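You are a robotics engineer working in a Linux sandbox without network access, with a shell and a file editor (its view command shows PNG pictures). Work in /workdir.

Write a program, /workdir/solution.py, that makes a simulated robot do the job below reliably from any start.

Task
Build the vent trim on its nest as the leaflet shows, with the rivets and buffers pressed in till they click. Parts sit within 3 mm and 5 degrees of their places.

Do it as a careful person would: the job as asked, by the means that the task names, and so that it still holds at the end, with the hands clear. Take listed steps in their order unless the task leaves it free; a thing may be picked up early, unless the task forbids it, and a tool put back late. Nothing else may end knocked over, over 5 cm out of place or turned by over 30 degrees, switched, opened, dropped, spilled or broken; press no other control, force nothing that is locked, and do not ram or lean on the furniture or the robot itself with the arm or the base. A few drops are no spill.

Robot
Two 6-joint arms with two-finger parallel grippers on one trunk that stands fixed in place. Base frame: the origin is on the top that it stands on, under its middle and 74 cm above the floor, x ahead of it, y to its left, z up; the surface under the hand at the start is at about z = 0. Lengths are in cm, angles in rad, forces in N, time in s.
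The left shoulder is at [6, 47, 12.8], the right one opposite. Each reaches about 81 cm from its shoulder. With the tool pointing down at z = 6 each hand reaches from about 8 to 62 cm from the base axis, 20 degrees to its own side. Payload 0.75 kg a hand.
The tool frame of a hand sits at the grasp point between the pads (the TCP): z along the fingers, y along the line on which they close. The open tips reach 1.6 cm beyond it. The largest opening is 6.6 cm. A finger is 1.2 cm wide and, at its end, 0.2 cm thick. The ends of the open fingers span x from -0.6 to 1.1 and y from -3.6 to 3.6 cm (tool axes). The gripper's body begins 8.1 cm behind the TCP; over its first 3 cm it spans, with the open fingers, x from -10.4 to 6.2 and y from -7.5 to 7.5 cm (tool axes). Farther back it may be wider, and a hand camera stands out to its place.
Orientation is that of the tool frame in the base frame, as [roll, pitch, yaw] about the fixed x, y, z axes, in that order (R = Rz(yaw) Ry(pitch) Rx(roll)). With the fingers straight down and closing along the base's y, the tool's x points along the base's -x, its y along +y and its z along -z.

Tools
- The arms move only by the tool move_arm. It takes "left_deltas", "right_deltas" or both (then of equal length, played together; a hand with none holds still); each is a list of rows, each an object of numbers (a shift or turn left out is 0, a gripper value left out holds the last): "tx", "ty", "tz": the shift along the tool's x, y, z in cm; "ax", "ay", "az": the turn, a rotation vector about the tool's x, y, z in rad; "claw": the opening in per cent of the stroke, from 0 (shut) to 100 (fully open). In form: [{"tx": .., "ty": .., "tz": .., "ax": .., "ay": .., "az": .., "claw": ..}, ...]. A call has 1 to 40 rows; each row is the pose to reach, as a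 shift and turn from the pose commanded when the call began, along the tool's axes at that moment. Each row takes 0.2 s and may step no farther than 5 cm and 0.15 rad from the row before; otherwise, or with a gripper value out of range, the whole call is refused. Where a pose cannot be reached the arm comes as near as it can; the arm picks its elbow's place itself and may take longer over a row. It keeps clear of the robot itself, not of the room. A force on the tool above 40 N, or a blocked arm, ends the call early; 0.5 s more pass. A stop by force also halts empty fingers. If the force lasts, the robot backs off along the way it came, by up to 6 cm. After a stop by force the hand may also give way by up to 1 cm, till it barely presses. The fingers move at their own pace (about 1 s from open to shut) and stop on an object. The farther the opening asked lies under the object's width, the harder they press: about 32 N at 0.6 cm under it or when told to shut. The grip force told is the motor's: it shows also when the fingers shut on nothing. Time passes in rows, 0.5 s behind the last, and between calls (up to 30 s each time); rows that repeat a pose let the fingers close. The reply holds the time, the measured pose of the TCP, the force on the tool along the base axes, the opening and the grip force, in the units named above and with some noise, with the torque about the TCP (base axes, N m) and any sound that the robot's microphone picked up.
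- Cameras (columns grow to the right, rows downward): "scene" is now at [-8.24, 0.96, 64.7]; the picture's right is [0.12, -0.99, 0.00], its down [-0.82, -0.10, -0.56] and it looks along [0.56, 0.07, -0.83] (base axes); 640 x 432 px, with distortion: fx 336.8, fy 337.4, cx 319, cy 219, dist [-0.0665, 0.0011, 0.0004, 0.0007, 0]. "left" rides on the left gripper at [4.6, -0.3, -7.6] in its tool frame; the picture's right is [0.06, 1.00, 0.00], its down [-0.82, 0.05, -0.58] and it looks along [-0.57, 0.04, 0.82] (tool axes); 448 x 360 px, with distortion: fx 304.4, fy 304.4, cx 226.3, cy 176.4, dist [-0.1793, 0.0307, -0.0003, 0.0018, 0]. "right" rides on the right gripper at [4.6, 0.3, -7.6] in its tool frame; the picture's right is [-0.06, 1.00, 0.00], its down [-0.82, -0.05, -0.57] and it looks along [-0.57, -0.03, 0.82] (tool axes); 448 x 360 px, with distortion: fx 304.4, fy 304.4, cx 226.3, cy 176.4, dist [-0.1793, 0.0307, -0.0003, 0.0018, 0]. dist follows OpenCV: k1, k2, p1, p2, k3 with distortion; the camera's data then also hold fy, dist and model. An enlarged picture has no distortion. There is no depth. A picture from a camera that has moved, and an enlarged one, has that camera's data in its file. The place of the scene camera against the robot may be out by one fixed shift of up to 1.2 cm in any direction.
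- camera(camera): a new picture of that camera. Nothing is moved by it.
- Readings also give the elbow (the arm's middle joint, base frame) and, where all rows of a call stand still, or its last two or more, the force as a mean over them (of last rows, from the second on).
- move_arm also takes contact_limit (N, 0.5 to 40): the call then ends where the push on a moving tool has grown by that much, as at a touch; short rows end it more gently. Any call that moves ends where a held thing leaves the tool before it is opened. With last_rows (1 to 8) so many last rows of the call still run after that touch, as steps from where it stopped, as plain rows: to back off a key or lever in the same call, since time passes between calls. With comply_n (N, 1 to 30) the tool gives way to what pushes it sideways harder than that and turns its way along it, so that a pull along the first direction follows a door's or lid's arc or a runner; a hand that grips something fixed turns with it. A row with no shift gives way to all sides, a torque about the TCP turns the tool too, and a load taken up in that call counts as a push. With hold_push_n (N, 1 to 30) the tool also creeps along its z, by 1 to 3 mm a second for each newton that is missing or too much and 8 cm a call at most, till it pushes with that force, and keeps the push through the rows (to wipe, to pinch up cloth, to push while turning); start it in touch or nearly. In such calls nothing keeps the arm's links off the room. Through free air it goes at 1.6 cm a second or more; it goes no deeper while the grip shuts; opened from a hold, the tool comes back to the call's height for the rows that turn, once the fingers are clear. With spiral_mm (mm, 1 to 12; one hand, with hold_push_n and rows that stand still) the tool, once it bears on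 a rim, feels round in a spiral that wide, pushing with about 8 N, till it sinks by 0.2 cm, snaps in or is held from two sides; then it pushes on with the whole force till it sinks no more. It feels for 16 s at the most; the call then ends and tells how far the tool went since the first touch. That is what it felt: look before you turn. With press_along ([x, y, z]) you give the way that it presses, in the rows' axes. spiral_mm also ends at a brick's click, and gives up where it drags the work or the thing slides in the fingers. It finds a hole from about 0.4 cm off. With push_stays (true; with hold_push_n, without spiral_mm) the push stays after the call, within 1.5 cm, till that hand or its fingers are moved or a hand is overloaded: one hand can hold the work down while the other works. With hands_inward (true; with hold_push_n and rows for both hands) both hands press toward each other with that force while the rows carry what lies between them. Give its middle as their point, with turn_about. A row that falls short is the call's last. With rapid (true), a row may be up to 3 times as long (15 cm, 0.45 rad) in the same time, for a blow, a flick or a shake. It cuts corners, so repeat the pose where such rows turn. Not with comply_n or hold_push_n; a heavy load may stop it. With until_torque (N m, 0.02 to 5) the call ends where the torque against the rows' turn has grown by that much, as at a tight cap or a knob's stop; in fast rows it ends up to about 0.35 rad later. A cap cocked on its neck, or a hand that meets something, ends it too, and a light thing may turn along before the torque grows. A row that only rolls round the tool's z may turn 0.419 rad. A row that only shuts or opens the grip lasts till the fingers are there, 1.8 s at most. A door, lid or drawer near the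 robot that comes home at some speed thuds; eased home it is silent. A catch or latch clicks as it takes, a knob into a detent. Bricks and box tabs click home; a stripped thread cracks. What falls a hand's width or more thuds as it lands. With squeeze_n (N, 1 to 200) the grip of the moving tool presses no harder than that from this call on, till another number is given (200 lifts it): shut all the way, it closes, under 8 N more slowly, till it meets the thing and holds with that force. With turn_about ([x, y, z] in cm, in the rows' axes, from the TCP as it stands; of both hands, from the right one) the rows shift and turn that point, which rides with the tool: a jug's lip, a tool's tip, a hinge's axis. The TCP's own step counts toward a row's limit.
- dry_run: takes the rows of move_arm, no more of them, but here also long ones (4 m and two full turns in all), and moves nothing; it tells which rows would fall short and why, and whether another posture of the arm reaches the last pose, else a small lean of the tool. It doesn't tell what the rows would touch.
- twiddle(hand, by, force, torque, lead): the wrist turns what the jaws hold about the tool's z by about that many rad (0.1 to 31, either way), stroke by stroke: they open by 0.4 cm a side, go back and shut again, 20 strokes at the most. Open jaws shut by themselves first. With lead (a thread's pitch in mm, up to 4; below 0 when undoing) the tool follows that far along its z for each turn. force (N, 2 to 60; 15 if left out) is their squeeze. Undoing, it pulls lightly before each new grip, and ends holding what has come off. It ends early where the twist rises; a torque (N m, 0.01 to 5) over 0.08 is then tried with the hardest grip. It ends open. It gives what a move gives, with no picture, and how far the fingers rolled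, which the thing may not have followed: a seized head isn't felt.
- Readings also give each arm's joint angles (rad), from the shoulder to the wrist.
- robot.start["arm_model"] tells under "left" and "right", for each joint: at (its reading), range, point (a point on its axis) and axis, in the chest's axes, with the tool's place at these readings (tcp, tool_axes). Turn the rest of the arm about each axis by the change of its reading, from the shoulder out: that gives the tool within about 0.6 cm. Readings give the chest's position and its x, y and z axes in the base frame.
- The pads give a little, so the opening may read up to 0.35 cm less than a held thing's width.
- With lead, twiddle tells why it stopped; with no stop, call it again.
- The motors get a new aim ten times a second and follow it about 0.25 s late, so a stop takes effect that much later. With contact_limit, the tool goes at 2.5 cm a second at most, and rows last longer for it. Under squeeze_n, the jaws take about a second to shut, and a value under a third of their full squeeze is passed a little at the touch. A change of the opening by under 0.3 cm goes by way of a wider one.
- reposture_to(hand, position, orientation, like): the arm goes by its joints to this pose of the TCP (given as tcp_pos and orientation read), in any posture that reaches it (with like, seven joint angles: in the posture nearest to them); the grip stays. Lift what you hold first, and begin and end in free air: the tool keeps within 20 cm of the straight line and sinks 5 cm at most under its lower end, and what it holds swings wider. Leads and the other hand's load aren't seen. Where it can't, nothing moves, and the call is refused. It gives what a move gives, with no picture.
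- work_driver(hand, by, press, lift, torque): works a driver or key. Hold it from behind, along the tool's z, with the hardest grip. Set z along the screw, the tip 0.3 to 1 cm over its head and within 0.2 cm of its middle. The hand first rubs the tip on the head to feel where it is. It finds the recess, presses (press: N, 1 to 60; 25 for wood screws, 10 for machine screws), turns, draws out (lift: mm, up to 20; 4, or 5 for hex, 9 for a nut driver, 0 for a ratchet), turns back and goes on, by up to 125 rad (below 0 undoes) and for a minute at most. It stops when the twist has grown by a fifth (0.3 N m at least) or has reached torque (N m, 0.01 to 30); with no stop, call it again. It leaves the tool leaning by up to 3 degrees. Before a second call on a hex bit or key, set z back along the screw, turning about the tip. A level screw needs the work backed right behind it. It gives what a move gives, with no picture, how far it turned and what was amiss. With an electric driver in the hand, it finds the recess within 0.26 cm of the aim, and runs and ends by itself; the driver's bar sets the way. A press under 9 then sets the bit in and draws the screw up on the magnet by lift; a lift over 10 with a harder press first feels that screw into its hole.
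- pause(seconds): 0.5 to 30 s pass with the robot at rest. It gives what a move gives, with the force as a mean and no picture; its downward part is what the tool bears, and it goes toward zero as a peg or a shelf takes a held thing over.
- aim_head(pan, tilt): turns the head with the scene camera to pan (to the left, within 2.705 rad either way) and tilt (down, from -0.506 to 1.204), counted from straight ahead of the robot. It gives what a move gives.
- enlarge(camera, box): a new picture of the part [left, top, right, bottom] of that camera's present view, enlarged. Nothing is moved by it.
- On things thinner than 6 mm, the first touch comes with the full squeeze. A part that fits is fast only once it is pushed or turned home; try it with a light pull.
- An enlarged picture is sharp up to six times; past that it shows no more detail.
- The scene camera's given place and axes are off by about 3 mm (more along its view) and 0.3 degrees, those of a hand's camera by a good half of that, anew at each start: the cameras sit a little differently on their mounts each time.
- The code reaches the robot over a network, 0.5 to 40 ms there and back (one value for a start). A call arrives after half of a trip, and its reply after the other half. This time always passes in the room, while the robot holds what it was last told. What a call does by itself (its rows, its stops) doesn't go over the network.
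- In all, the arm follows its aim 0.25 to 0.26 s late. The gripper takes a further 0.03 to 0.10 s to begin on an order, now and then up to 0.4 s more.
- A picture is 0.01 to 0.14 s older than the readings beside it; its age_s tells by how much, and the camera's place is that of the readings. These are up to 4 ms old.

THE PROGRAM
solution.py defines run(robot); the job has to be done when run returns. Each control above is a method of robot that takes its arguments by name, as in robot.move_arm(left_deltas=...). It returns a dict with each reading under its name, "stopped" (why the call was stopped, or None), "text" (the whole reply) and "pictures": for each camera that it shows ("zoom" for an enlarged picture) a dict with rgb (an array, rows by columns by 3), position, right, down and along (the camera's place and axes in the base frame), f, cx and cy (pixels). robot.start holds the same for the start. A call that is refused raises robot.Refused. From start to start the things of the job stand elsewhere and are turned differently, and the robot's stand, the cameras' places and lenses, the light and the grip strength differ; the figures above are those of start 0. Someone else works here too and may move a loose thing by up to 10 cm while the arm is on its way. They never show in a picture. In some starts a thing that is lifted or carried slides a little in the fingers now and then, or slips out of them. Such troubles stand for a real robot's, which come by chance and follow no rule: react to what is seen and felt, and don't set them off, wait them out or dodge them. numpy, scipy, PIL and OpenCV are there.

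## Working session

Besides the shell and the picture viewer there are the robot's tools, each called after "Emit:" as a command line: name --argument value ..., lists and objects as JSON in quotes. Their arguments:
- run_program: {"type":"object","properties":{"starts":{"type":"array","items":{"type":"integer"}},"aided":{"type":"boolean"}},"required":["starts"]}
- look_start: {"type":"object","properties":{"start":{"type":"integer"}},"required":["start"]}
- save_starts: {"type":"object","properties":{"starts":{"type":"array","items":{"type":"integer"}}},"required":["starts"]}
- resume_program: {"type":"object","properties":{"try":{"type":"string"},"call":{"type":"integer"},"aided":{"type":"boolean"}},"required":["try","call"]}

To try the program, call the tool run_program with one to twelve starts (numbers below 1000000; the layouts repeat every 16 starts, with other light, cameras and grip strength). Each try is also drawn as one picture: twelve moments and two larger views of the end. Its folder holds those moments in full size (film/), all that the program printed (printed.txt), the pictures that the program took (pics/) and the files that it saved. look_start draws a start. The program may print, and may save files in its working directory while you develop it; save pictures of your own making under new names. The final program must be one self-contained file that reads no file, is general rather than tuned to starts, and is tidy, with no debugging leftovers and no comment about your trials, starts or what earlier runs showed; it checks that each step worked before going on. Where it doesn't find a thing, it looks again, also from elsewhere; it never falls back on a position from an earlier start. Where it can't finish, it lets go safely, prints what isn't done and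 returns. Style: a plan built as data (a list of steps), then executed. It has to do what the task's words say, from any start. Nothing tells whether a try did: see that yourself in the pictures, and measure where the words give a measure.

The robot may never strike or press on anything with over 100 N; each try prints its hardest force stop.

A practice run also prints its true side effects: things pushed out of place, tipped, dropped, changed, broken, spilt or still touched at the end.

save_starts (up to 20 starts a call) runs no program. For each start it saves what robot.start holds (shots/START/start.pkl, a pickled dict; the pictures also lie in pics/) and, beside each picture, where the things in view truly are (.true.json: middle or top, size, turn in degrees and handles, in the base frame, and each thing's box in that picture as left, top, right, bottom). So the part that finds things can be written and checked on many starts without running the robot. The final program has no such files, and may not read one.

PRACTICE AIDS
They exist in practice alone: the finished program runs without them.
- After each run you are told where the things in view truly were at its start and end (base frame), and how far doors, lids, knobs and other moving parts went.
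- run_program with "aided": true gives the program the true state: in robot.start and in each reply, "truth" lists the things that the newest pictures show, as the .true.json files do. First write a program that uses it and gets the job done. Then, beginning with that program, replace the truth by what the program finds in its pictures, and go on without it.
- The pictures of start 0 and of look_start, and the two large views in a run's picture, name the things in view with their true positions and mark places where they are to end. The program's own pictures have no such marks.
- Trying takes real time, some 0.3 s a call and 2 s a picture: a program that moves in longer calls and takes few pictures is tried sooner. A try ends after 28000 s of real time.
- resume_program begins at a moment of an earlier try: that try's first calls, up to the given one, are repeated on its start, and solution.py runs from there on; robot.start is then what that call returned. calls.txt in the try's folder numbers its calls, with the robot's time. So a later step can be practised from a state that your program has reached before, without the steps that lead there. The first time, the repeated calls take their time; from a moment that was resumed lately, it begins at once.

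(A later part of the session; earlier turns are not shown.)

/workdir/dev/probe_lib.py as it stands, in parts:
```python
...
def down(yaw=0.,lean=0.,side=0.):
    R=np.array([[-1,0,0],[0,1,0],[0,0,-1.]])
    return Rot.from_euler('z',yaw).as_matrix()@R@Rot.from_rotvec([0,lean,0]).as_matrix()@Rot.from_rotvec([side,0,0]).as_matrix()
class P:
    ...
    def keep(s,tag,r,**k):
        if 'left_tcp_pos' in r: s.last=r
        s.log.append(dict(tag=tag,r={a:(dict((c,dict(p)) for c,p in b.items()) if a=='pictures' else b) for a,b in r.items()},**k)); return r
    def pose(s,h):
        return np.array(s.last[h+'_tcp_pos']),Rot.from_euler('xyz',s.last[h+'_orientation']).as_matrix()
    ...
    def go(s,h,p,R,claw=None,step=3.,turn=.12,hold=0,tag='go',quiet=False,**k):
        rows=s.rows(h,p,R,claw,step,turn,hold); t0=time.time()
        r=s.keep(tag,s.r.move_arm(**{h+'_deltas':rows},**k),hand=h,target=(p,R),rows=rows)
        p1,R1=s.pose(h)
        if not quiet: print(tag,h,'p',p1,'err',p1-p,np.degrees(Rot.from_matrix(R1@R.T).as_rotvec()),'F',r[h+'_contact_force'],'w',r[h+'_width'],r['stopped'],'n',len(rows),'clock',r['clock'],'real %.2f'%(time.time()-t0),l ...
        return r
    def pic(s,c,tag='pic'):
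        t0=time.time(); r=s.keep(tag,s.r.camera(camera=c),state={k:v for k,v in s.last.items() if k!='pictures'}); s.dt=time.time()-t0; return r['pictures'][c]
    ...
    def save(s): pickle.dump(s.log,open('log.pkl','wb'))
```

```bash
cd /workdir/runs; ls; cat 004*/printed.txt | cut -c1-600; ls 004* 004*/pics
```

```text
002_start1
003_start2
004_start2
/workdir/runs/004_start2 2 3.13.15 (main, Aug  5 2026, 12:25:43) [GCC 15.3.0]
go right p [ 33.11 -24.24  14.48] err [ 0.11 -0.24  0.48] [-0.09  -0.573  0.32 ] F [1.4, -0.2, 1.9] w 6.59 None n 8 clock 2.2 real 0.78 []
clock: 2.2
left_tcp_pos: [39.67, 46.93, 29.39]
left_orientation: [3.14, -0.019, 3.137]
left_contact_force: [-2.1, 0.3, -0.4]
left_ft_torque: [-0.04, -0.01, -0.05]
left_width: 6.59
left_grip_force: 0.0
left_joint angles: [0.003, -0.04, 0.0, 1.398, -0.002, 1.803, -0.003]
left_elbow: [10.71, 47.0, 43.01]
right_tcp_pos: [33.11, -24.24, 14.48]
right_orientation: [-3.14, 0.01, -3.136]
right_contact_force: [1.4, -0.2, 1.9]
right_ft_torque: [-0.01, 0.05, 0.04]
right_width: 6.59
right_grip_force: 0.1
right_joint angles: [0.703, 0.016, 0.0, 1.834, -0.009, 1.286, 0.7]
right_elbow: [10.88, -42.91, 42.69]
right joints allow a turn about the tool's z of: [2.269, -3.665]
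chest position: [-0.0, -0.0, 12.79]
chest axes: [[1.0, 0.0, 0.0], [0.0, 1.0, 0.0], [0.0, 0.0, 1.0]]
head pan, tilt: [0.073, 0.976]
['stopped', 'text', 'clock', 'left_tcp_pos', 'left_orientation', 'left_contact_force', 'left_ft_torque', 'left_width', 'left_grip_force', 'left_joint angles', 'left_elbow', 'right_tcp_pos', 'right_orientation', 'right_contact_force', 'right_ft_torque', 'right_width', 'right_grip_force', 'right_joint angles', 'right_elbow', "right joints allow a turn about the tool's z of", 'chest position', 'chest axes', 'head pan, tilt', 'truth', 'pictures']
go right p [ 33.17 -23.98  13.97] err [ 0.17  0.02 -0.03] [ 0.022 -0.401 -0.435] F [0.9, 0.2, 2.0] w 6.59 None n 1 clock 2.9 real 0.30 []
go right p [ 32.94 -23.99  13.88] err [-0.06  0.01 -0.12] [ 0.024  0.172 -0.378] F [-0.6, -0.2, 0.7] w 6.59 None n 1 clock 3.8 real 0.33 []
go right p [ 32.87 -24.02  13.87] err [-0.13 -0.02 -0.13] [-0.206  0.401  0.024] F [-1.3, -0.6, 0.2] w 6.59 None n 1 clock 4.5 real 0.35 []
0.4604349136352539 taken ['stopped', 'text', 'taken', 'truth', 'pictures']
0.35244059562683105 0.80 times; it has an f, cx and cy of its own {'position': array([ 28.31, -23.76,  21.47]), 'right': array([ 0.058,  0.998, -0.003]), 'down': array([ 0.82 , -0.046,  0.57 ]), 'along': array([ 0.569, -0.036, -0.822]), 'f': 244.4, 'cx': 229.1, 'cy': 174.5, 'age_s': 0.019, 'rgb': (358, 448, 3)}
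0.30646705627441406 1.86 times; it has an f, cx and cy of its own {'position': array([ 28.31, -23.76,  21.46]), 'right': array([ 0.058,  0.998, -0.003]), 'down': array([ 0.821, -0.046,  0.57 ]), 'along': array([ 0.569, -0.036, -0.822]), 'f': 565.9, 'cx': 229.7, 'cy': 293.7, 'age_s': 0.015, 'rgb': (358, 448, 3)}
tx 0.1 [0.009 0.03  0.07 ] [ 0.001  0.114 -0.068] [-0.9, -0.6, 0.7] [0.707, 0.031, 0.0, 1.838, 0.003, 1.283, 0.703] 0.30
tx 0.1 [0.04 0.04 0.01] [ 0.001 -0.058 -0.114] [-0.3, -1.1, 0.4] [0.709, 0.031, 0.0, 1.84, 0.003, 1.283, 0.702] 0.46
tx 0.1 [0.01 0.   0.  ] [ 0.115  0.    -0.   ] [0.1, -0.9, 0.7] [0.709, 0.031, 0.0, 1.84, 0.003, 1.283, 0.702] 0.28
tx 0.1 [0.04 0.   0.02] [ 0.001 -0.001 -0.115] [1.8, 0.5, 0.9] [0.71, 0.031, 0.0, 1.84, 0.003, 1.281, 0.702] 0.28
tx 0.1 [0.079 0.091 0.02 ] [ 0.002  0.114 -0.173] [2.1, 1.6, 1.2] [0.712, 0.031, 0.0, 1.84, 0.003, 1.281, 0.702] 0.28
tx 0.1 [ 0.02 -0.01  0.02] [0. 0. 0.] [1.7, 1.2, 1.0] [0.712, 0.031, 0.0, 1.841, 0.003, 1.281, 0.702] 0.29
tx 0.1 [0.109 0.001 0.081] [ 0.059  0.114 -0.115] [3.8, 2.7, 0.6] [0.714, 0.031, 0.0, 1.843, 0.003, 1.281, 0.703] 0.32
tx 0.1 [0.158 0.013 0.142] [ 0.115  0.229 -0.002] [3.9, 3.1, -0.2] [0.717, 0.031, 0.0, 1.848, 0.003, 1.281, 0.705] 0.30
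tx -0.1 [-0.    0.01  0.01] [0. 0. 0.] [3.5, 2.3, 1.8] [0.717, 0.03, 0.0, 1.85, 0.003, 1.279, 0.705] 0.53
tx -0.1 [ 0.01 -0.01  0.01] [0. 0. 0.] [2.9, 1.9, 0.9] [0.717, 0.03, 0.0, 1.85, 0.003, 1.279, 0.705] 0.27
tx -0.1 [ 0.01  0.01 -0.01] [0. 0. 0.] [0.2, 0.4, 0.4] [0.717, 0.03, 0.0, 1.85, 0.003, 1.279, 0.705] 0.26
tx -0.1 [ 0.01 -0.01  0.  ] [ 0.115  0.    -0.   ] [-0.6, -0.1, -1.0] [0.717, 0.03, 0.0, 1.85, 0.003, 1.281, 0.705] 0.27
tx -0.1 [ 0.   -0.   -0.01] [0. 0. 0.] [-1.3, -1.4, -0.4] [0.717, 0.03, 0.0, 1.85, 0.003, 1.281, 0.705] 0.27
tx -0.1 [-0.    0.01 -0.  ] [0. 0. 0.] [-0.8, 0.4, -0.7] [0.717, 0.03, 0.0, 1.848, 0.003, 1.281, 0.705] 0.26
tx -0.1 [-0.01 -0.   -0.01] [-0.115 -0.     0.   ] [-3.0, -0.5, -1.3] [0.717, 0.03, 0.0, 1.848, 0.003, 1.281, 0.705] 0.30
tx -0.1 [-0.119 -0.091 -0.021] [0. 0. 0.] [-4.8, -2.4, -0.7] [0.714, 0.031, 0.0, 1.847, 0.003, 1.281, 0.702] 0.51
tx -0.1 [-0.121  0.089 -0.003] [ 0.002 -0.116 -0.114] [-3.7, -2.1, -0.9] [0.714, 0.035, 0.0, 1.841, 0.003, 1.283, 0.7] 0.27
tx -0.1 [-0.02 -0.   -0.01] [0. 0. 0.] [-3.1, -2.5, -0.7] [0.714, 0.035, 0.0, 1.841, 0.003, 1.283, 0.7] 0.27
tx -0.1 [-0.149 -0.062 -0.042] [0. 0. 0.] [-4.8, -1.9, -0.4] [0.709, 0.038, 0.0, 1.838, 0.003, 1.283, 0.696] 0.27
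tx -0.1 [-0.139 -0.052 -0.002] [-0.     0.115 -0.001] [-3.1, -2.0, -1.8] [0.705, 0.04, 0.0, 1.834, 0.003, 1.285, 0.693] 0.28
tx 0.1 [-0.02 -0.   -0.01] [0. 0. 0.] [-1.6, -1.6, -0.7] [0.705, 0.04, 0.0, 1.834, 0.003, 1.285, 0.691] 0.27
tx 0.1 [0. 0. 0.] [ 0.    -0.115  0.001] [-0.9, 0.3, -1.1] [0.705, 0.04, 0.0, 1.834, 0.003, 1.285, 0.691] 0.27
tx 0.1 [0. 0. 0.] [0. 0. 0.] [-0.1, -0.6, -0.4] [0.705, 0.04, 0.0, 1.834, 0.003, 1.285, 0.691] 0.52
tx 0.1 [ 0.   -0.01  0.  ] [-0.002  0.001  0.115] [1.9, 0.9, 0.2] [0.705, 0.04, 0.0, 1.834, 0.003, 1.285, 0.693] 0.27
ty 0.1 [0.01 0.01 0.  ] [0. 0. 0.] [-0.4, -0.5, -0.4] [0.705, 0.04, 0.0, 1.834, 0.003, 1.285, 0.693] 0.28
ty 0.1 [0.069 0.091 0.   ] [0. 0. 0.] [-0.2, -1.2, -0.9] [0.709, 0.04, 0.0, 1.834, 0.003, 1.285, 0.696] 0.26
ty 0.1 [0.039 0.05  0.   ] [0. 0. 0.] [-1.3, -2.1, -0.9] [0.71, 0.04, 0.0, 1.834, 0.003, 1.285, 0.698] 0.28
ty 0.1 [ 0.    0.01 -0.02] [0. 0. 0.] [-2.7, -2.5, -2.0] [0.71, 0.04, 0.0, 1.833, 0.003, 1.285, 0.698] 0.27
ty 0.1 [-0.022  0.11   0.059] [ 0.     0.115 -0.001] [-3.4, -3.5, -1.2] [0.712, 0.044, 0.0, 1.831, 0.003, 1.285, 0.7] 0.27
ty 0.1 [ 0.021  0.079 -0.09 ] [0. 0. 0.] [-3.7, -4.6, -0.6] [0.716, 0.044, 0.0, 1.827, 0.003, 1.288, 0.703] 0.51
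ty 0.1 [ 0.059  0.111 -0.   ] [0. 0. 0.] [-2.6, -2.3, -1.5] [0.719, 0.045, 0.0, 1.827, 0.003, 1.288, 0.707] 0.29
ty 0.1 [0.049 0.071 0.02 ] [0. 0. 0.] [-2.8, -3.9, -1.2] [0.721, 0.047, 0.0, 1.826, 0.003, 1.288, 0.709] 0.30
ty -0.1 [-0.01  0.01 -0.01] [0. 0. 0.] [-1.9, -1.9, -1.4] [0.721, 0.047, 0.0, 1.824, 0.003, 1.288, 0.709] 0.27
ty -0.1 [-0.01  0.01 -0.01] [-0.    -0.115  0.001] [-1.2, -0.5, -0.5] [0.721, 0.047, 0.0, 1.824, 0.003, 1.288, 0.709] 0.26
ty -0.1 [0. 0. 0.] [0. 0. 0.] [0.0, 0.5, 0.8] [0.721, 0.047, 0.0, 1.824, 0.003, 1.288, 0.709] 0.27
ty -0.1 [0. 0. 0.] [0. 0. 0.] [0.9, 0.4, 1.8] [0.721, 0.047, 0.0, 1.824, 0.003, 1.288, 0.709] 0.29
ty -0.1 [0. 0. 0.] [0. 0. 0.] [0.8, 0.7, 0.8] [0.721, 0.047, 0.0, 1.824, 0.003, 1.288, 0.709] 0.51
ty -0.1 [-0.06   0.029 -0.011] [-0.115 -0.115  0.001] [2.3, 2.0, 0.5] [0.721, 0.047, 0.0, 1.824, 0.003, 1.285, 0.707] 0.29
ty -0.1 [-0.02 -0.04  0.01] [ 0.057  0.115 -0.001] [2.5, 3.3, 0.1] [0.719, 0.047, 0.0, 1.824, 0.003, 1.285, 0.705] 0.29
ty -0.1 [-0.02 -0.03  0.04] [0. 0. 0.] [1.7, 2.9, 0.1] [0.717, 0.047, 0.0, 1.826, 0.003, 1.285, 0.705] 0.27
ty -0.1 [-0.039 -0.14   0.051] [ 0.057  0.115 -0.001] [4.5, 3.0, 0.3] [0.714, 0.047, 0.0, 1.827, 0.003, 1.285, 0.702] 0.28
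ty -0.1 [ 0.069 -0.178  0.153] [ 0.115  0.172 -0.002] [3.5, 3.7, 1.0] [0.712, 0.045, 0.0, 1.834, 0.003, 1.283, 0.698] 0.28
ty -0.1 [-0.008 -0.15  -0.029] [ 0.002 -0.116 -0.113] [2.7, 3.4, 1.0] [0.709, 0.042, 0.0, 1.838, 0.003, 1.283, 0.695] 0.28
ty -0.1 [-0.029 -0.05  -0.01 ] [0. 0. 0.] [3.1, 3.1, -0.5] [0.707, 0.042, 0.0, 1.838, 0.003, 1.283, 0.693] 0.49
ty 0.1 [-0.01 -0.02  0.01] [-0.002  0.001  0.115] [2.5, 2.7, 1.6] [0.707, 0.042, 0.0, 1.838, 0.003, 1.283, 0.693] 0.27
ty 0.1 [ 0.01  0.   -0.01] [0. 0. 0.] [0.9, 0.8, -0.7] [0.707, 0.042, 0.0, 1.838, 0.003, 1.283, 0.693] 0.27
ty 0.1 [-0.01 -0.   -0.  ] [0. 0. 0.] [-0.7, 0.3, 0.0] [0.707, 0.042, 0.0, 1.838, 0.003, 1.283, 0.693] 0.27
ty 0.1 [ 0.   -0.   -0.01] [0. 0. 0.] [-1.6, -0.9, -1.6] [0.707, 0.042, 0.0, 1.838, 0.003, 1.283, 0.693] 0.26
tz 0.1 [ 0.    0.01 -0.01] [0. 0. 0.] [-1.0, -0.4, -1.3] [0.707, 0.042, 0.0, 1.838, 0.003, 1.283, 0.693] 0.27
tz 0.1 [-0.071  0.029  0.018] [-0.172 -0.172  0.002] [0.6, -0.7, 0.2] [0.707, 0.04, 0.0, 1.838, 0.003, 1.279, 0.693] 0.27
tz 0.1 [-0.05   0.039 -0.001] [-0.115 -0.115  0.001] [-0.4, -0.1, 0.8] [0.707, 0.04, 0.0, 1.838, 0.003, 1.276, 0.693] 0.51
tz 0.1 [-0.031  0.06  -0.011] [-0.115 -0.172  0.001] [-0.2, 0.4, 1.2] [0.707, 0.042, 0.0, 1.838, 0.003, 1.272, 0.693] 0.27
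tz 0.1 [-0.071  0.069  0.019] [-0.229 -0.115  0.   ] [0.6, 1.1, 1.6] [0.707, 0.042, 0.0, 1.838, 0.003, 1.267, 0.693] 0.28
tz 0.1 [-0.   -0.02  0.06] [-0.011 -0.115 -0.   ] [0.6, 1.1, 2.2] [0.707, 0.042, 0.0, 1.841, 0.003, 1.264, 0.693] 0.33
tz 0.1 [ 0.03 -0.03  0.13] [0. 0. 0.] [1.7, 1.0, 2.2] [0.707, 0.042, 0.0, 1.845, 0.003, 1.262, 0.693] 0.29
tz 0.1 [-0.    0.01  0.06] [0. 0. 0.] [1.5, -0.1, 2.8] [0.707, 0.042, 0.0, 1.847, 0.003, 1.258, 0.693] 0.27
tz -0.1 [ 0.02 -0.01  0.01] [0.068 0.115 0.   ] [0.9, -0.1, 0.6] [0.707, 0.042, 0.0, 1.847, 0.003, 1.258, 0.693] 0.30
tz -0.1 [ 0.04 -0.03 -0.01] [ 0.057  0.115 -0.   ] [1.7, 1.2, 0.2] [0.707, 0.042, 0.0, 1.848, 0.003, 1.26, 0.693] 0.50
tz -0.1 [0.01 0.   0.01] [0. 0. 0.] [0.9, 0.4, 0.8] [0.707, 0.042, 0.0, 1.848, 0.003, 1.262, 0.693] 0.28
tz -0.1 [ 0.04 -0.03  0.  ] [ 0.115  0.115 -0.   ] [-0.3, 0.4, 1.1] [0.707, 0.042, 0.0, 1.848, 0.005, 1.264, 0.693] 0.27
tz -0.1 [ 0.111 -0.089  0.012] [ 0.286  0.286 -0.002] [0.1, 0.1, -1.2] [0.707, 0.042, 0.0, 1.848, 0.005, 1.271, 0.693] 0.29
tz -0.1 [ 0.071 -0.069  0.002] [ 0.115  0.172 -0.002] [-0.7, -1.4, -1.9] [0.707, 0.042, 0.0, 1.848, 0.005, 1.274, 0.693] 0.27
tz -0.1 [ 0.   -0.   -0.02] [0. 0. 0.] [-1.5, -1.8, -1.0] [0.707, 0.042, 0.0, 1.847, 0.005, 1.276, 0.693] 0.27
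tz -0.1 [ 0.05  -0.03  -0.009] [ 0.229  0.115 -0.001] [-1.1, -1.7, -2.1] [0.707, 0.042, 0.0, 1.847, 0.005, 1.279, 0.693] 0.30
tz -0.1 [ 0.061 -0.02  -0.018] [ 0.057  0.172 -0.003] [-1.5, -1.7, -2.4] [0.707, 0.042, 0.0, 1.847, 0.005, 1.283, 0.693] 0.51
tz -0.1 [-0.017 -0.012 -0.1  ] [ 0.003 -0.002 -0.115] [-1.1, -1.3, -2.6] [0.707, 0.042, 0.0, 1.843, 0.005, 1.286, 0.693] 0.29
tz -0.1 [-0.019  0.038 -0.081] [0. 0. 0.] [-1.7, -0.8, -2.8] [0.707, 0.042, 0.0, 1.84, 0.005, 1.288, 0.693] 0.28
tz -0.1 [ 0.021 -0.021 -0.049] [ 0.     0.115 -0.002] [-1.5, -0.7, -2.3] [0.707, 0.042, 0.0, 1.838, 0.005, 1.293, 0.693] 0.33
tz 0.1 [-0.009  0.019 -0.041] [ 0.057 -0.057  0.001] [-0.9, -0.5, -1.1] [0.707, 0.042, 0.0, 1.838, 0.005, 1.293, 0.693] 0.28
tz 0.1 [-0.07   0.049 -0.013] [-0.229 -0.229  0.003] [1.0, -0.4, -0.4] [0.707, 0.04, 0.0, 1.838, 0.005, 1.288, 0.693] 0.29
tz 0.1 [-0.05   0.049 -0.012] [-0.115 -0.115  0.001] [0.5, -1.5, -0.7] [0.707, 0.04, 0.0, 1.836, 0.005, 1.286, 0.693] 0.30
tz 0.1 [-0.061  0.059 -0.002] [-0.115 -0.172  0.002] [1.8, 1.4, 0.6] [0.707, 0.04, 0.0, 1.838, 0.005, 1.283, 0.693] 0.51
[ 32.85 -23.93  13.5 ] [1.8, 0.5, -0.7]
[ 32.84 -23.93  13.5 ] [2.2, 0.9, 0.4]
[ 32.83 -23.93  13.5 ] [0.4, 0.5, -0.8]
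right hand would fall short: row 1, 2 (row 1: the arm is stretched; short by 5.4 cm and 0.0 rad; no clear posture reaches the last pose from here)
{'stopped': None, 'text': 'right hand would fall short: row 2 (row 2: joint 6 at its end (1 is at the shoulder); short by 0.2 cm and 1.623 rad; another posture of the arm reaches the last pose)', 'right hand would fall short': 'row 2 (row 2: joint 6 at its end (1 is at the shoulder); short by 0.2 cm and 1.623 rad; another posture of the arm reaches the last pose)', 'truth': [{'name': 'trim carrier', 'centre': [16.4, 26.0, 0.9], 'size': [28.0, 15.2, 1.8], 'yaw': 28.0, 'tilt': 0, 'foot_top_z': [0.0, 1.8]}, {'name': 'red rim', 'centre': [41.4, 49.6, 0.6], 'size': [22.2, 11.8, 1.1], 'yaw': -99.0, 
004_start2:
calls.txt
film
film.png
log.pkl
pics
printed.txt
solution.py

004_start2/pics:
000_left.json
000_left.png
000_right.json
000_right.png
000_scene.json
000_scene.png
005_right.json
005_right.png
006_zoom.json
006_zoom.png
007_zoom.json
007_zoom.png
```

```bash
cd /workdir; cat > dev/mont.py <<'E'
import sys,numpy as np
from PIL import Image, ImageDraw
def mont(ims,cols,out,labels=None,scale=1):
    ims=[np.array(Image.open(x).convert('RGB')) if isinstance(x,str) else x for x in ims]
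    H=max(i.shape[0] for i in ims);W=max(i.shape[1] for i in ims)
    rows=(len(ims)+cols-1)//cols
    a=np.zeros((rows*H,cols*W,3),np.uint8)
    for k,i in enumerate(ims):
        if i.ndim==2: i=np.dstack([i]*3)
        a[k//cols*H:k//cols*H+i.shape[0],k%cols*W:k%cols*W+i.shape[1]]=i
    im=Image.fromarray(a)
    if scale!=1: im=im.resize((int(im.width*scale),int(im.height*scale)),Image.LANCZOS)
    if labels:
        d=ImageDraw.Draw(im)
        for k,l in enumerate(labels): d.text((k%cols*W*scale+3,k//cols*H*scale+3),str(l),fill=(255,255,0),stroke_width=1,stroke_fill=(0,0,0))
    im.save(out)
if __name__=='__main__':
    mont(sys.argv[3:],int(sys.argv[2]),sys.argv[1],[x.split('/')[-1] for x in sys.argv[3:]])
E
python3 dev/mont.py /tmp/a.png 3 runs/004*/pics/00[567]*.png
```

```text
(no output)
```

View /tmp/a.png

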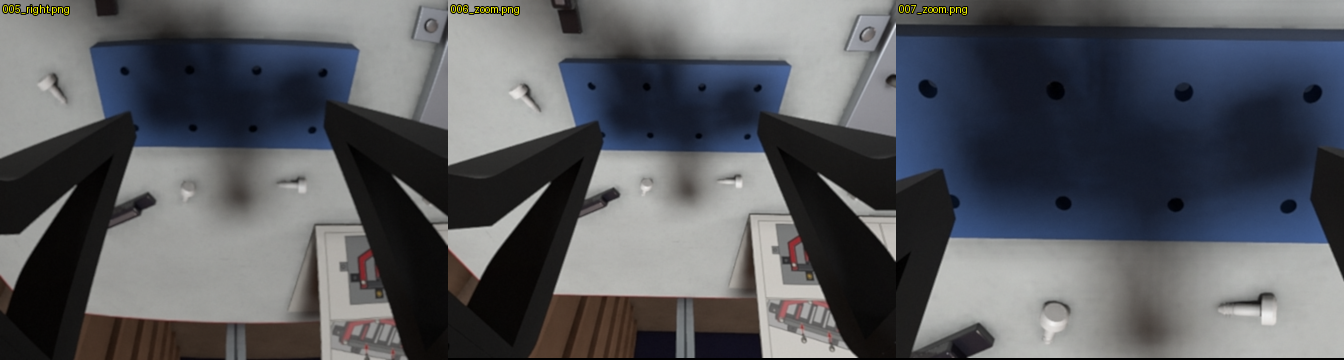

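```bash
cd /workdir; cat >> dev/probe_lib.py <<'E'
def Rz(a): c,s=np.cos(a),np.sin(a); return np.array([[c,-s,0],[s,c,0],[0,0,1.]])
def Ry(a): c,s=np.cos(a),np.sin(a); return np.array([[c,0,s],[0,1,0],[-s,0,c]])
def Rx(a): c,s=np.cos(a),np.sin(a); return np.array([[1,0,0],[0,c,-s],[0,s,c]])
SH={'left':np.array([6,47,12.8]),'right':np.array([6,-47,12.8])}
LO=np.array([-3.054,-1.815,.035,-3.054,-1.8326,-3.054]);HI=np.array([3.054,1.2217,3.1067,3.054,2.199,3.054])
def fk(h,q):
    A=Rz(q[0]);R=A@Ry(q[1]+q[2])@Rz(q[3])@Ry(q[4])@Rz(q[5])
    return SH[h]+A@(Ry(q[1])@[5.955,0,30]+Ry(q[1]+q[2])@[0,0,30])+R[:,2]*19.98,R
def ik(h,p,R):
    w=p-R[:,2]*19.98-SH[h]; q0=np.arctan2(w[1],w[0]); r=np.hypot(w[0],w[1]); d=np.hypot(r,w[2]); a=np.hypot(5.955,30)
    if d>a+30: return None
    up=np.arctan2(r,w[2])-np.arccos((a*a+d*d-900)/(2*a*d)); q1=up-np.arctan2(5.955,30)
    fo=np.arctan2(r-a*np.sin(up),w[2]-a*np.cos(up)); M=(Rz(q0)@Ry(fo)).T@R
    return np.array([q0,q1,fo-q1,np.arctan2(M[1,2],M[0,2]),np.arccos(M[2,2]),np.arctan2(M[2,1],-M[2,0])])
def qof(h,r):
    q=np.array(r[h+'_joint angles'])[[0,1,3,4,5,6]]
    return q*([-1,1,1,-1,1,-1] if h=='left' else 1)
E
cat dev/probe_lib.py > solution.py; cat >> solution.py <<'E'
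def jgo(p,h,q,claw=None):
    q0=qof(h,p.last); p0,R0=p.pose(h)
    n=int(np.ceil(np.abs(q-q0).sum()/.11))+1
    n=min(n,40)
    rows=[]
    for i in range(1,n+1):
        a,R=fk(h,q0+(q-q0)*i/n)
        rows.append(dict(zip(('tx','ty','tz','ax','ay','az'),map(float,np.r_[R0.T@(a-p0),Rot.from_matrix(R0.T@R).as_rotvec()]))))
    r=p.keep('go',p.r.move_arm(**{h+'_deltas':rows}),hand=h,rows=rows,q=q)
    print(h,q,qof(h,r)-q,fk(h,qof(h,r))[0]-p.pose(h)[0],r['stopped'])
def run(robot):
    p=P(robot); rng=np.random.default_rng(1)
    T={t['name']:t for t in robot.start['truth']}
    try:
        p.go('left',[30,50,25],down())
        h='right'; c=np.array(T['rivet holder']['centre'])
        p.go(h,[30,-50,25],down()); p.pic('scene')
        Q=[]
        while len(Q)<70:
            R=Rot.from_rotvec(np.r_[rng.uniform(-.7,.7,2),0]).as_matrix()@down(rng.uniform(-np.pi,np.pi))
            al=R@[-.57,0,.82]; cam=c-al*rng.uniform(19,30)+np.r_[rng.uniform(-2,2,2),0]; cam+=R@[-.82,0,-.57]*4
            t=cam-R@[4.6,.3,-7.6]; q=ik(h,t,R)
            if q is None or t[2]<9 or al[2]>-.7 or (q<LO+.15).any() or (q>HI-.15).any() or q[4]<.4: continue
            if any(x[0]>43 and x[1]>-38 for x in (t,cam,t-R[:,2]*20)): continue
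            Q.append(q)
        q=qof(h,p.last)
        while Q:
            q=Q.pop(int(np.argmin([np.abs(x-q).sum() for x in Q])))
            try: jgo(p,h,q)
            except robot.Refused as e: print(e); continue
            p.keep('pause',robot.pause(seconds=.5))
            p.pic(h,'cal')
    finally: p.save()
E
```

```text
(no output)
```

Emit:
run_program --starts '[2,14,13,18]' --aided true

```text
start 2: the program ran to its end; ended at 281 s after 213 calls; force stops 0; side effects: none; picture: runs/005_start2/film.png
truly, at the start (base frame, cm): trim carrier middle [16.4, 26.0, 0.9], turned 28.0 degrees; red rim middle [41.4, 49.6, 0.6], turned -99.0 degrees; closing bar middle [11.1, 0.2, 0.6], turned -92.0 degrees; short vane middle [21.4, -14.1, 0.8], turned -108.0 degrees; long vane middle [25.9, -31.7, 0.8], turned 89.0 degrees; long vane middle [50.3, -35.5, 0.8], turned 30.0 degrees; short vane middle [22.4, -40.5, 0.8], turned 121.0 degrees; push rivet middle [23.5, -24.3, 0.5], turned 169.0 degrees; push rivet middle [45.6, -17.9, 0.5], turned -168.0 degrees; push rivet middle [13.0, -25.8, 0.5], turned -34.0 degrees; push rivet middle [47.0, -27.5, 0.5], turned -108.0 degrees; push rivet middle [46.9, -2.3, 0.5], turned 6.0 degrees; push rivet middle [36.5, -37.2, 0.5], turned -71.0 degrees; rubber buffer middle [42.9, -5.2, 1.2], turned -137.0 degrees; rubber buffer middle [38.8, -13.6, 0.7], turned 179.0 degrees; rivet holder middle [37.0, -24.0, 0.8], turned -90.0 degrees
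truly, at the end (base frame, cm): trim carrier middle [16.4, 26.0, 0.9], turned 28.0 degrees; red rim middle [41.4, 49.6, 0.6], turned -99.0 degrees; closing bar middle [11.1, 0.2, 0.6], turned -92.0 degrees; short vane middle [21.4, -14.1, 0.8], turned -108.0 degrees; long vane middle [25.9, -31.7, 0.8], turned 89.0 degrees; long vane middle [50.3, -35.5, 0.8], turned 30.0 degrees; short vane middle [22.4, -40.5, 0.8], turned 121.0 degrees; push rivet middle [23.5, -24.3, 0.5], turned 169.0 degrees; push rivet middle [45.6, -17.9, 0.5], turned -168.0 degrees; push rivet middle [13.0, -25.8, 0.5], turned -34.0 degrees; push rivet middle [47.0, -27.5, 0.5], turned -108.0 degrees; push rivet middle [46.9, -2.3, 0.5], turned 6.0 degrees; push rivet middle [36.5, -37.2, 0.5], turned -71.0 degrees; rubber buffer middle [42.9, -5.2, 1.2], turned -137.0 degrees; rubber buffer middle [38.8, -13.6, 0.7], turned 179.0 degrees; rivet holder middle [37.0, -24.0, 0.8], turned -90.0 degrees
.005  0.015 -0.005  0.007 -0.007  0.004] [ 0.038 -0.035  0.013] None
right [ 0.71   0.403  1.346 -0.171  1.683 -1.204] [ 0.002  0.     0.    -0.005  0.003 -0.002] [-0.037 -0.035 -0.021] None
right [ 0.556  0.171  1.482 -0.148  1.609 -1.168] [-0.004 -0.005  0.003  0.003 -0.005 -0.003] [0.016 0.007 0.007] None
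right [ 0.52  -0.01   1.657 -0.124  1.526 -1.259] [ 0.002 -0.004  0.001 -0.003 -0.001  0.009] [0.029 0.029 0.024] None
right [ 0.593 -0.102  2.075 -0.057  0.987 -0.953] [-0.012  0.001 -0.005 -0.001  0.008 -0.01 ] [-0.018  0.03  -0.015] None
right [ 0.557 -0.186  2.147 -0.022  1.01  -0.423] [ 0.012 -0.002 -0.002  0.003  0.001 -0.003] [-0.002 -0.007 -0.053] None
right [ 0.562 -0.237  2.127 -0.086  0.899 -1.532] [ 0.     0.003  0.02   0.    -0.007  0.01 ] [-0.009 -0.014 -0.048] None
right [ 0.535 -0.102  2.1    0.059  0.87  -1.45 ] [ 0.001 -0.01  -0.007 -0.005  0.01  -0.004] [-0.022 -0.015 -0.014] None
right [ 0.831 -0.379  2.125 -0.5    1.026 -1.71 ] [-0.007  0.011 -0.008 -0.006 -0.003  0.012] [ 0.026 -0.006 -0.011] None
right [ 0.844 -0.054  2.077 -0.388  0.801 -2.642] [ 0.004 -0.011  0.017 -0.012  0.005  0.017] [0.011 0.01  0.036] None
right [ 0.967 -0.006  1.765 -0.446  1.224 -2.287] [ 0.002 -0.004  0.005 -0.001 -0.002 -0.013] [ 0.016 -0.012 -0.078] None
right [ 0.719  0.129  1.757 -0.259  1.199 -2.172] [ 0.011 -0.003 -0.001 -0.005  0.002 -0.003] [-0.016 -0.011 -0.064] None
right [ 0.43  -0.31   2.225  0.134  0.731 -2.462] [ 0.006  0.019 -0.005  0.002 -0.008  0.015] [ 0.015 -0.02  -0.059] None
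right [ 0.486 -0.503  2.408  0.135  0.578 -2.403] [-0.018 -0.003  0.001  0.008 -0.    -0.018] [-0.016 -0.021 -0.038] None
right [ 0.576 -0.567  2.484 -0.179  0.558 -1.878] [ 0.009 -0.005  0.003 -0.016 -0.003  0.016] [ 0.017  0.013 -0.018] None
right [ 1.079 -0.398  2.433 -0.8    0.567 -2.777] [-0.002 -0.003  0.014 -0.012 -0.002  0.014] [ 0.003  0.044 -0.007] None
right [ 1.121 -0.214  2.184 -0.67   1.273 -0.156] [ 0.    -0.002 -0.002  0.002 -0.001 -0.01 ] [-0.017  0.07  -0.01 ] None
right [ 1.311 -0.217  2.139 -0.722  1.48  -0.22 ] [-0.004  0.002 -0.001  0.005  0.005  0.007] [ 0.008 -0.035 -0.014] None
right [ 0.865 -0.367  2.145 -0.315  1.248 -0.006] [ 0.015  0.011 -0.014 -0.003 -0.002 -0.013] [-0.021  0.014 -0.004] None
right [ 0.095  0.319  1.557  0.534  1.774 -0.277] [-0.002 -0.005  0.017  0.002 -0.004 -0.002] [-0.003  0.056  0.022] None
right [ 0.367 -0.295  2.532  1.11   0.55   1.015] [-0.018  0.011 -0.008  0.012  0.003 -0.031] [ 0.007 -0.034 -0.083] None

start 14: the program ran to its end; ended at 280 s after 213 calls; force stops 0; side effects: none; picture: runs/005_start14/film.png
truly, at the start (base frame, cm): trim carrier middle [5.0, 24.8, 0.9], turned 160.0 degrees; red rim middle [57.9, 29.7, 0.6], turned -85.0 degrees; closing bar middle [13.9, -1.6, 0.6], turned -89.0 degrees; short vane middle [48.5, -12.2, 0.8], turned 0.0 degrees; long vane middle [47.1, -37.0, 0.8], turned -167.0 degrees; long vane middle [4.2, -16.4, 0.8], turned -110.0 degrees; short vane middle [23.8, -46.9, 0.8], turned 35.0 degrees; push rivet middle [14.8, -21.0, 0.5], turned 157.0 degrees; push rivet middle [40.6, -52.7, 0.5], turned -96.0 degrees; push rivet middle [15.3, -38.6, 0.5], turned 78.0 degrees; push rivet middle [21.3, -33.2, 0.5], turned -168.0 degrees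; push rivet middle [32.7, -21.7, 1.4], turned 34.0 degrees; push rivet middle [44.4, -4.9, 0.5], turned 144.0 degrees; rubber buffer middle [59.4, -42.6, 1.2], turned 112.0 degrees; rubber buffer middle [34.6, -47.5, 1.2], turned 97.0 degrees; rivet holder middle [37.0, -34.0, 0.8], turned -90.0 degrees
truly, at the end (base frame, cm): trim carrier middle [5.0, 24.8, 0.9], turned 160.0 degrees; red rim middle [57.9, 29.7, 0.6], turned -85.0 degrees; closing bar middle [13.9, -1.6, 0.6], turned -89.0 degrees; short vane middle [48.5, -12.2, 0.8], turned 0.0 degrees; long vane middle [47.1, -37.0, 0.8], turned -167.0 degrees; long vane middle [4.2, -16.4, 0.8], turned -110.0 degrees; short vane middle [23.8, -46.9, 0.8], turned 35.0 degrees; push rivet middle [14.8, -21.0, 0.5], turned 157.0 degrees; push rivet middle [40.6, -52.7, 0.5], turned -96.0 degrees; push rivet middle [15.3, -38.6, 0.5], turned 78.0 degrees; push rivet middle [21.3, -33.2, 0.5], turned -168.0 degrees; push rivet middle [32.7, -21.7, 1.4], turned 34.0 degrees; push rivet middle [44.4, -4.9, 0.5], turned 144.0 degrees; rubber buffer middle [59.4, -42.6, 1.2], turned 112.0 degrees; rubber buffer middle [34.6, -47.5, 1.2], turned 97.0 degrees; rivet holder middle [37.0, -34.0, 0.8], turned -90.0 degrees
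.048  0.475  1.121  1.4  ] [-0.005  0.     0.017  0.007 -0.002 -0.005] [-0.02  -0.005 -0.028] None
right [ 0.153 -0.003  1.987  0.443  1.136  1.69 ] [ 0.009  0.001 -0.001 -0.003 -0.002 -0.001] [-0.002 -0.05  -0.03 ] None
right [ 0.151 -0.352  2.256  0.554  0.961  1.727] [ 0.001  0.013 -0.013 -0.002  0.004 -0.006] [-0.035  0.021 -0.006] None
right [ 0.077 -0.523  2.314  0.579  0.875  2.301] [-0.002 -0.001  0.002  0.004 -0.001 -0.008] [ 0.014 -0.016 -0.041] None
right [-0.002 -0.667  2.403  0.589  0.842  2.284] [ 0.012 -0.001 -0.003 -0.01  -0.002  0.018] [ 0.005 -0.021 -0.067] None
right [ 0.098 -0.645  2.58   0.615  0.562  2.577] [-0.011 -0.016  0.005  0.001 -0.002 -0.003] [-0.018  0.002 -0.033] None
right [ 0.399 -0.481  2.47   0.259  0.582  2.111] [-0.006  0.003  0.017  0.008 -0.006  0.001] [ 0.003  0.001 -0.008] None
right [ 0.591 -0.807  2.572 -0.022  0.636  2.326] [-0.01   0.011 -0.015  0.015 -0.006 -0.027] [0.025 0.02  0.05 ] None
right [ 0.942 -0.338  2.211 -0.401  1.013  2.759] [ 0.002 -0.008  0.02  -0.006 -0.004 -0.   ] [-0.013 -0.05  -0.067] None
right [ 0.527  0.074  1.86  -0.06   1.156  2.766] [ 0.014  0.005 -0.003 -0.001  0.005  0.002] [-0.003 -0.035 -0.056] None
right [0.533 0.01  1.89  0.022 1.354 1.386] [-0.002  0.016 -0.016  0.006 -0.001  0.003] [-0.034  0.063 -0.013] None
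right [ 0.673  0.036  1.798 -0.082  1.407  1.466] [-0.006 -0.012  0.021  0.003 -0.002 -0.005] [-0.017  0.01  -0.055] None
right [0.554 0.031 1.614 0.075 1.679 1.284] [ 0.006 -0.003 -0.    -0.002 -0.003  0.002] [ 0.011 -0.019  0.05 ] None
right [0.41  0.132 1.528 0.177 1.678 1.546] [ 0.    -0.001  0.003  0.003  0.001 -0.014] [-0.013  0.019 -0.062] None
right [0.422 0.001 1.713 0.186 1.579 0.97 ] [-0.007  0.016 -0.017 -0.001  0.002  0.014] [0.028 0.029 0.072] None
right [ 0.141 -0.254  1.964  0.312  1.474  0.587] [ 0.002 -0.004  0.001  0.007  0.001 -0.008] [0.029 0.004 0.033] None
right [ 0.111 -0.207  2.081  0.302  1.311  0.255] [ 0.001 -0.008 -0.004  0.007  0.005 -0.005] [-0.001  0.008 -0.023] None
right [ 0.248 -0.231  1.921  0.328  1.298  2.01 ] [-0.009  0.009  0.016 -0.002 -0.001 -0.012] [0.023 0.041 0.034] None
right [-0.098  0.206  1.837  0.583  1.391  2.117] [ 0.009 -0.012  0.001  0.009  0.004 -0.009] [-0.033  0.01  -0.045] None
right [-0.237 -0.188  2.242  0.734  1.021  2.613] [ 0.005  0.013 -0.011  0.003  0.    -0.   ] [0.034 0.013 0.039] None
right [-0.047 -0.684  2.548  0.457  0.706 -2.884] [ 0.003 -0.005 -0.    -0.017 -0.008  0.034] [ 0.006 -0.015 -0.044] None

start 13: the program ran to its end; ended at 287 s after 213 calls; force stops 0; side effects: none; picture: runs/005_start13/film.png
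truly, at the start (base frame, cm): trim carrier middle [12.8, 20.5, 0.9], turned 21.0 degrees; red rim middle [58.5, 21.5, 0.6], turned -15.0 degrees; closing bar middle [16.0, -3.7, 0.6], turned -172.0 degrees; short vane middle [15.5, -14.6, 0.8], turned 95.0 degrees; long vane middle [32.1, -39.8, 0.8], turned -34.0 degrees; long vane middle [31.3, -51.9, 0.8], turned 77.0 degrees; short vane middle [51.4, -53.3, 0.8], turned 19.0 degrees; push rivet middle [23.2, -20.8, 0.5], turned 21.0 degrees; push rivet middle [13.7, -22.7, 0.5], turned 100.0 degrees; push rivet middle [20.4, -32.8, 0.5], turned -152.0 degrees; push rivet middle [33.9, -58.2, 0.5], turned -135.0 degrees; push rivet middle [46.8, -5.6, 0.5], turned 20.0 degrees; push rivet middle [24.5, -29.2, 0.5], turned 94.0 degrees; rubber buffer middle [29.8, -30.4, 1.2], turned -8.0 degrees; rubber buffer middle [25.5, -43.6, 1.2], turned 65.0 degrees; rivet holder middle [42.0, -39.0, 0.8], turned -90.0 degrees
truly, at the end (base frame, cm): trim carrier middle [12.8, 20.5, 0.9], turned 21.0 degrees; red rim middle [58.5, 21.5, 0.6], turned -15.0 degrees; closing bar middle [16.0, -3.7, 0.6], turned -172.0 degrees; short vane middle [15.5, -14.6, 0.8], turned 95.0 degrees; long vane middle [32.1, -39.8, 0.8], turned -34.0 degrees; long vane middle [31.3, -51.9, 0.8], turned 77.0 degrees; short vane middle [51.4, -53.3, 0.8], turned 19.0 degrees; push rivet middle [23.2, -20.8, 0.5], turned 21.0 degrees; push rivet middle [13.7, -22.7, 0.5], turned 100.0 degrees; push rivet middle [20.4, -32.8, 0.5], turned -152.0 degrees; push rivet middle [33.9, -58.2, 0.5], turned -135.0 degrees; push rivet middle [46.8, -5.6, 0.5], turned 20.0 degrees; push rivet middle [24.5, -29.2, 0.5], turned 94.0 degrees; rubber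 buffer middle [29.8, -30.4, 1.2], turned -8.0 degrees; rubber buffer middle [25.5, -43.6, 1.2], turned 65.0 degrees; rivet holder middle [42.0, -39.0, 0.8], turned -90.0 degrees
4  0.85   0.675  2.157] [-0.01  -0.013 -0.002 -0.005  0.004 -0.003] [-0.005  0.07  -0.003] None
right [ 0.103 -0.345  2.367  0.505  0.654  1.658] [ 0.002  0.003  0.015  0.005 -0.003  0.012] [-0.009  0.011 -0.017] None
right [ 0.109 -0.671  2.509  0.5    0.68   1.539] [-0.006  0.008 -0.006  0.015 -0.008 -0.024] [ 0.007  0.005 -0.003] None
right [ 0.216 -0.623  2.58   0.449  0.467  1.744] [-0.001 -0.007 -0.006 -0.     0.008 -0.002] [-0.009  0.02  -0.042] None
right [ 0.308 -0.335  2.086  0.09   0.877  2.412] [-0.003 -0.002  0.021  0.004 -0.006 -0.005] [-0.003 -0.009  0.023] None
right [ 0.649 -0.341  2.213 -0.306  0.915  2.44 ] [-0.003  0.002 -0.019 -0.001  0.003  0.002] [ 0.004 -0.     0.015] None
right [ 0.498  0.146  1.777 -0.184  1.312  1.677] [ 0.015  0.002  0.012 -0.003 -0.001  0.   ] [-0.011  0.019  0.019] None
right [ 0.484  0.083  1.74  -0.099  1.403  1.281] [ 0.001  0.015  0.005 -0.002 -0.005  0.005] [-0.012  0.015 -0.027] None
right [0.347 0.084 1.796 0.    1.375 1.205] [-0.001  0.007 -0.018  0.003  0.002 -0.004] [ 0.011  0.04  -0.041] None
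right [0.376 0.106 1.52  0.041 1.709 1.107] [-0.011 -0.017  0.026  0.003 -0.009  0.001] [ 0.     0.049 -0.021] None
right [0.003 0.037 1.88  0.471 1.213 1.263] [ 0.013  0.015 -0.021  0.002  0.01  -0.01 ] [-0.015 -0.018  0.004] None
right [ 0.062 -0.095  1.78   0.349  1.363  1.832] [-0.013 -0.001  0.018  0.005 -0.003 -0.006] [-0.062  0.027 -0.038] None
right [0.01  0.163 1.623 0.272 1.361 2.61 ] [ 0.014 -0.016 -0.002 -0.001  0.007  0.003] [ 0.058  0.006 -0.033] None
right [0.097 0.157 1.647 0.167 1.247 2.799] [-0.017  0.002 -0.017  0.008  0.003 -0.006] [ 0.019 -0.051 -0.008] None
right [-0.348  0.007  2.023  0.716  1.105  2.546] [ 0.011  0.014 -0.    -0.006 -0.004  0.007] [-0.028 -0.043 -0.052] None
right [-0.271 -0.369  2.309  0.677  0.86   2.848] [-0.01  -0.008  0.004  0.005 -0.007 -0.015] [ 0.026 -0.006  0.005] None
right [-0.2    0.376  1.578  0.544  1.516  2.086] [-0.002 -0.011  0.019  0.006 -0.008  0.003] [0.036 0.05  0.025] None
right [ 0.566 -0.05   2.065 -0.391  1.206  0.512] [-0.001  0.017 -0.006 -0.012 -0.     0.008] [-0.001 -0.023 -0.025] None
right [ 0.162 -0.481  2.232 -0.161  1.103 -0.74 ] [-0.    -0.008  0.004  0.013 -0.005 -0.012] [-0.001  0.007  0.016] None
right [ 0.641  0.355  1.371 -0.549  1.845 -0.815] [-0.007 -0.004  0.013  0.001  0.     0.003] [ 0.014 -0.009  0.037] None
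right [ 0.874  0.055  2.171 -0.886  1.08  -2.231] [-0.005  0.011 -0.009 -0.006 -0.001  0.006] [0.057 0.003 0.036] None

start 18: the program ran to its end; ended at 277 s after 213 calls; force stops 0; side effects: none; picture: runs/005_start18/film.png
truly, at the start (base frame, cm): trim carrier middle [16.4, 26.0, 0.9], turned 28.0 degrees; red rim middle [41.4, 49.6, 0.6], turned -99.0 degrees; closing bar middle [11.1, 0.2, 0.6], turned -92.0 degrees; short vane middle [21.4, -14.1, 0.8], turned -108.0 degrees; long vane middle [25.9, -31.7, 0.8], turned 89.0 degrees; long vane middle [50.3, -35.5, 0.8], turned 30.0 degrees; short vane middle [22.4, -40.5, 0.8], turned 121.0 degrees; push rivet middle [23.5, -24.3, 0.5], turned 169.0 degrees; push rivet middle [45.6, -17.9, 0.5], turned -168.0 degrees; push rivet middle [13.0, -25.8, 0.5], turned -34.0 degrees; push rivet middle [47.0, -27.5, 0.5], turned -108.0 degrees; push rivet middle [46.9, -2.3, 0.5], turned 6.0 degrees; push rivet middle [36.5, -37.2, 0.5], turned -71.0 degrees; rubber buffer middle [42.9, -5.2, 1.2], turned -137.0 degrees; rubber buffer middle [38.8, -13.6, 0.7], turned 179.0 degrees; rivet holder middle [37.0, -24.0, 0.8], turned -90.0 degrees
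truly, at the end (base frame, cm): trim carrier middle [16.4, 26.0, 0.9], turned 28.0 degrees; red rim middle [41.4, 49.6, 0.6], turned -99.0 degrees; closing bar middle [11.1, 0.2, 0.6], turned -92.0 degrees; short vane middle [21.4, -14.1, 0.8], turned -108.0 degrees; long vane middle [25.9, -31.7, 0.8], turned 89.0 degrees; long vane middle [50.3, -35.5, 0.8], turned 30.0 degrees; short vane middle [22.4, -40.5, 0.8], turned 121.0 degrees; push rivet middle [23.5, -24.3, 0.5], turned 169.0 degrees; push rivet middle [45.6, -17.9, 0.5], turned -168.0 degrees; push rivet middle [13.0, -25.8, 0.5], turned -34.0 degrees; push rivet middle [47.0, -27.5, 0.5], turned -108.0 degrees; push rivet middle [46.9, -2.3, 0.5], turned 6.0 degrees; push rivet middle [36.5, -37.2, 0.5], turned -71.0 degrees; rubber buffer middle [42.9, -5.2, 1.2], turned -137.0 degrees; rubber buffer middle [38.8, -13.6, 0.7], turned 179.0 degrees; rivet holder middle [37.0, -24.0, 0.8], turned -90.0 degrees
[ 0.003  0.015 -0.     0.002 -0.012  0.006] [0.045 0.002 0.019] None
right [ 0.71   0.403  1.346 -0.171  1.683 -1.204] [ 0.    -0.003  0.005 -0.004  0.001  0.005] [ 0.014 -0.014 -0.062] None
right [ 0.556  0.171  1.482 -0.148  1.609 -1.168] [-0.003 -0.009  0.005  0.007  0.002 -0.003] [-0.032 -0.021 -0.03 ] None
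right [ 0.52  -0.01   1.657 -0.124  1.526 -1.259] [-0.002  0.001 -0.002  0.    -0.001  0.008] [ 0.032 -0.033 -0.01 ] None
right [ 0.593 -0.102  2.075 -0.057  0.987 -0.953] [-0.01   0.003 -0.005 -0.004  0.004 -0.003] [-0.002  0.002 -0.007] None
right [ 0.557 -0.186  2.147 -0.022  1.01  -0.423] [ 0.012 -0.006  0.005 -0.001 -0.006 -0.005] [-0.031 -0.014 -0.03 ] None
right [ 0.562 -0.237  2.127 -0.086  0.899 -1.532] [-0.003  0.007  0.013  0.006  0.003  0.007] [ 0.023  0.008 -0.022] None
right [ 0.535 -0.102  2.1    0.059  0.87  -1.45 ] [ 0.004 -0.015  0.003 -0.007  0.001 -0.007] [0.013 0.034 0.011] None
right [ 0.831 -0.379  2.125 -0.5    1.026 -1.71 ] [-0.012  0.012 -0.011 -0.001 -0.005  0.021] [-0.027  0.018  0.02 ] None
right [ 0.844 -0.054  2.077 -0.388  0.801 -2.642] [ 0.001 -0.019  0.023 -0.001  0.004 -0.002] [-0.024 -0.008 -0.026] None
right [ 0.967 -0.006  1.765 -0.446  1.224 -2.287] [-0.002  0.004 -0.002  0.003 -0.004 -0.019] [-0.023 -0.009  0.016] None
right [ 0.719  0.129  1.757 -0.259  1.199 -2.172] [ 0.012 -0.005 -0.008  0.001  0.004 -0.001] [-0.007  0.028  0.006] None
right [ 0.43  -0.31   2.225  0.134  0.731 -2.462] [ 0.01   0.012 -0.001 -0.014 -0.01   0.026] [ 0.037 -0.014  0.006] None
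right [ 0.486 -0.503  2.408  0.135  0.578 -2.403] [-0.02  -0.     0.001  0.012 -0.    -0.025] [-0.013 -0.011 -0.006] None
right [ 0.576 -0.567  2.484 -0.179  0.558 -1.878] [ 0.01  -0.004 -0.002 -0.018  0.001  0.021] [ 0.01  -0.041 -0.019] None
right [ 1.079 -0.398  2.433 -0.8    0.567 -2.777] [-0.004 -0.003  0.014  0.001 -0.     0.012] [ 0.013 -0.023 -0.047] None
right [ 1.121 -0.214  2.184 -0.67   1.273 -0.156] [ 0.006 -0.004  0.003 -0.011  0.003 -0.008] [ 0.008 -0.062  0.012] None
right [ 1.311 -0.217  2.139 -0.722  1.48  -0.22 ] [-0.002  0.001 -0.003  0.005  0.004  0.011] [-0.016  0.015  0.024] None
right [ 0.865 -0.367  2.145 -0.315  1.248 -0.006] [ 0.016  0.014 -0.014 -0.003 -0.002 -0.011] [0.022 0.017 0.034] None
right [ 0.095  0.319  1.557  0.534  1.774 -0.277] [-0.004 -0.008  0.016 -0.003 -0.002  0.005] [-0.033 -0.022 -0.004] None
right [ 0.367 -0.295  2.532  1.11   0.55   1.015] [-0.02   0.011 -0.012  0.019  0.009 -0.045] [0.043 0.022 0.031] None
```

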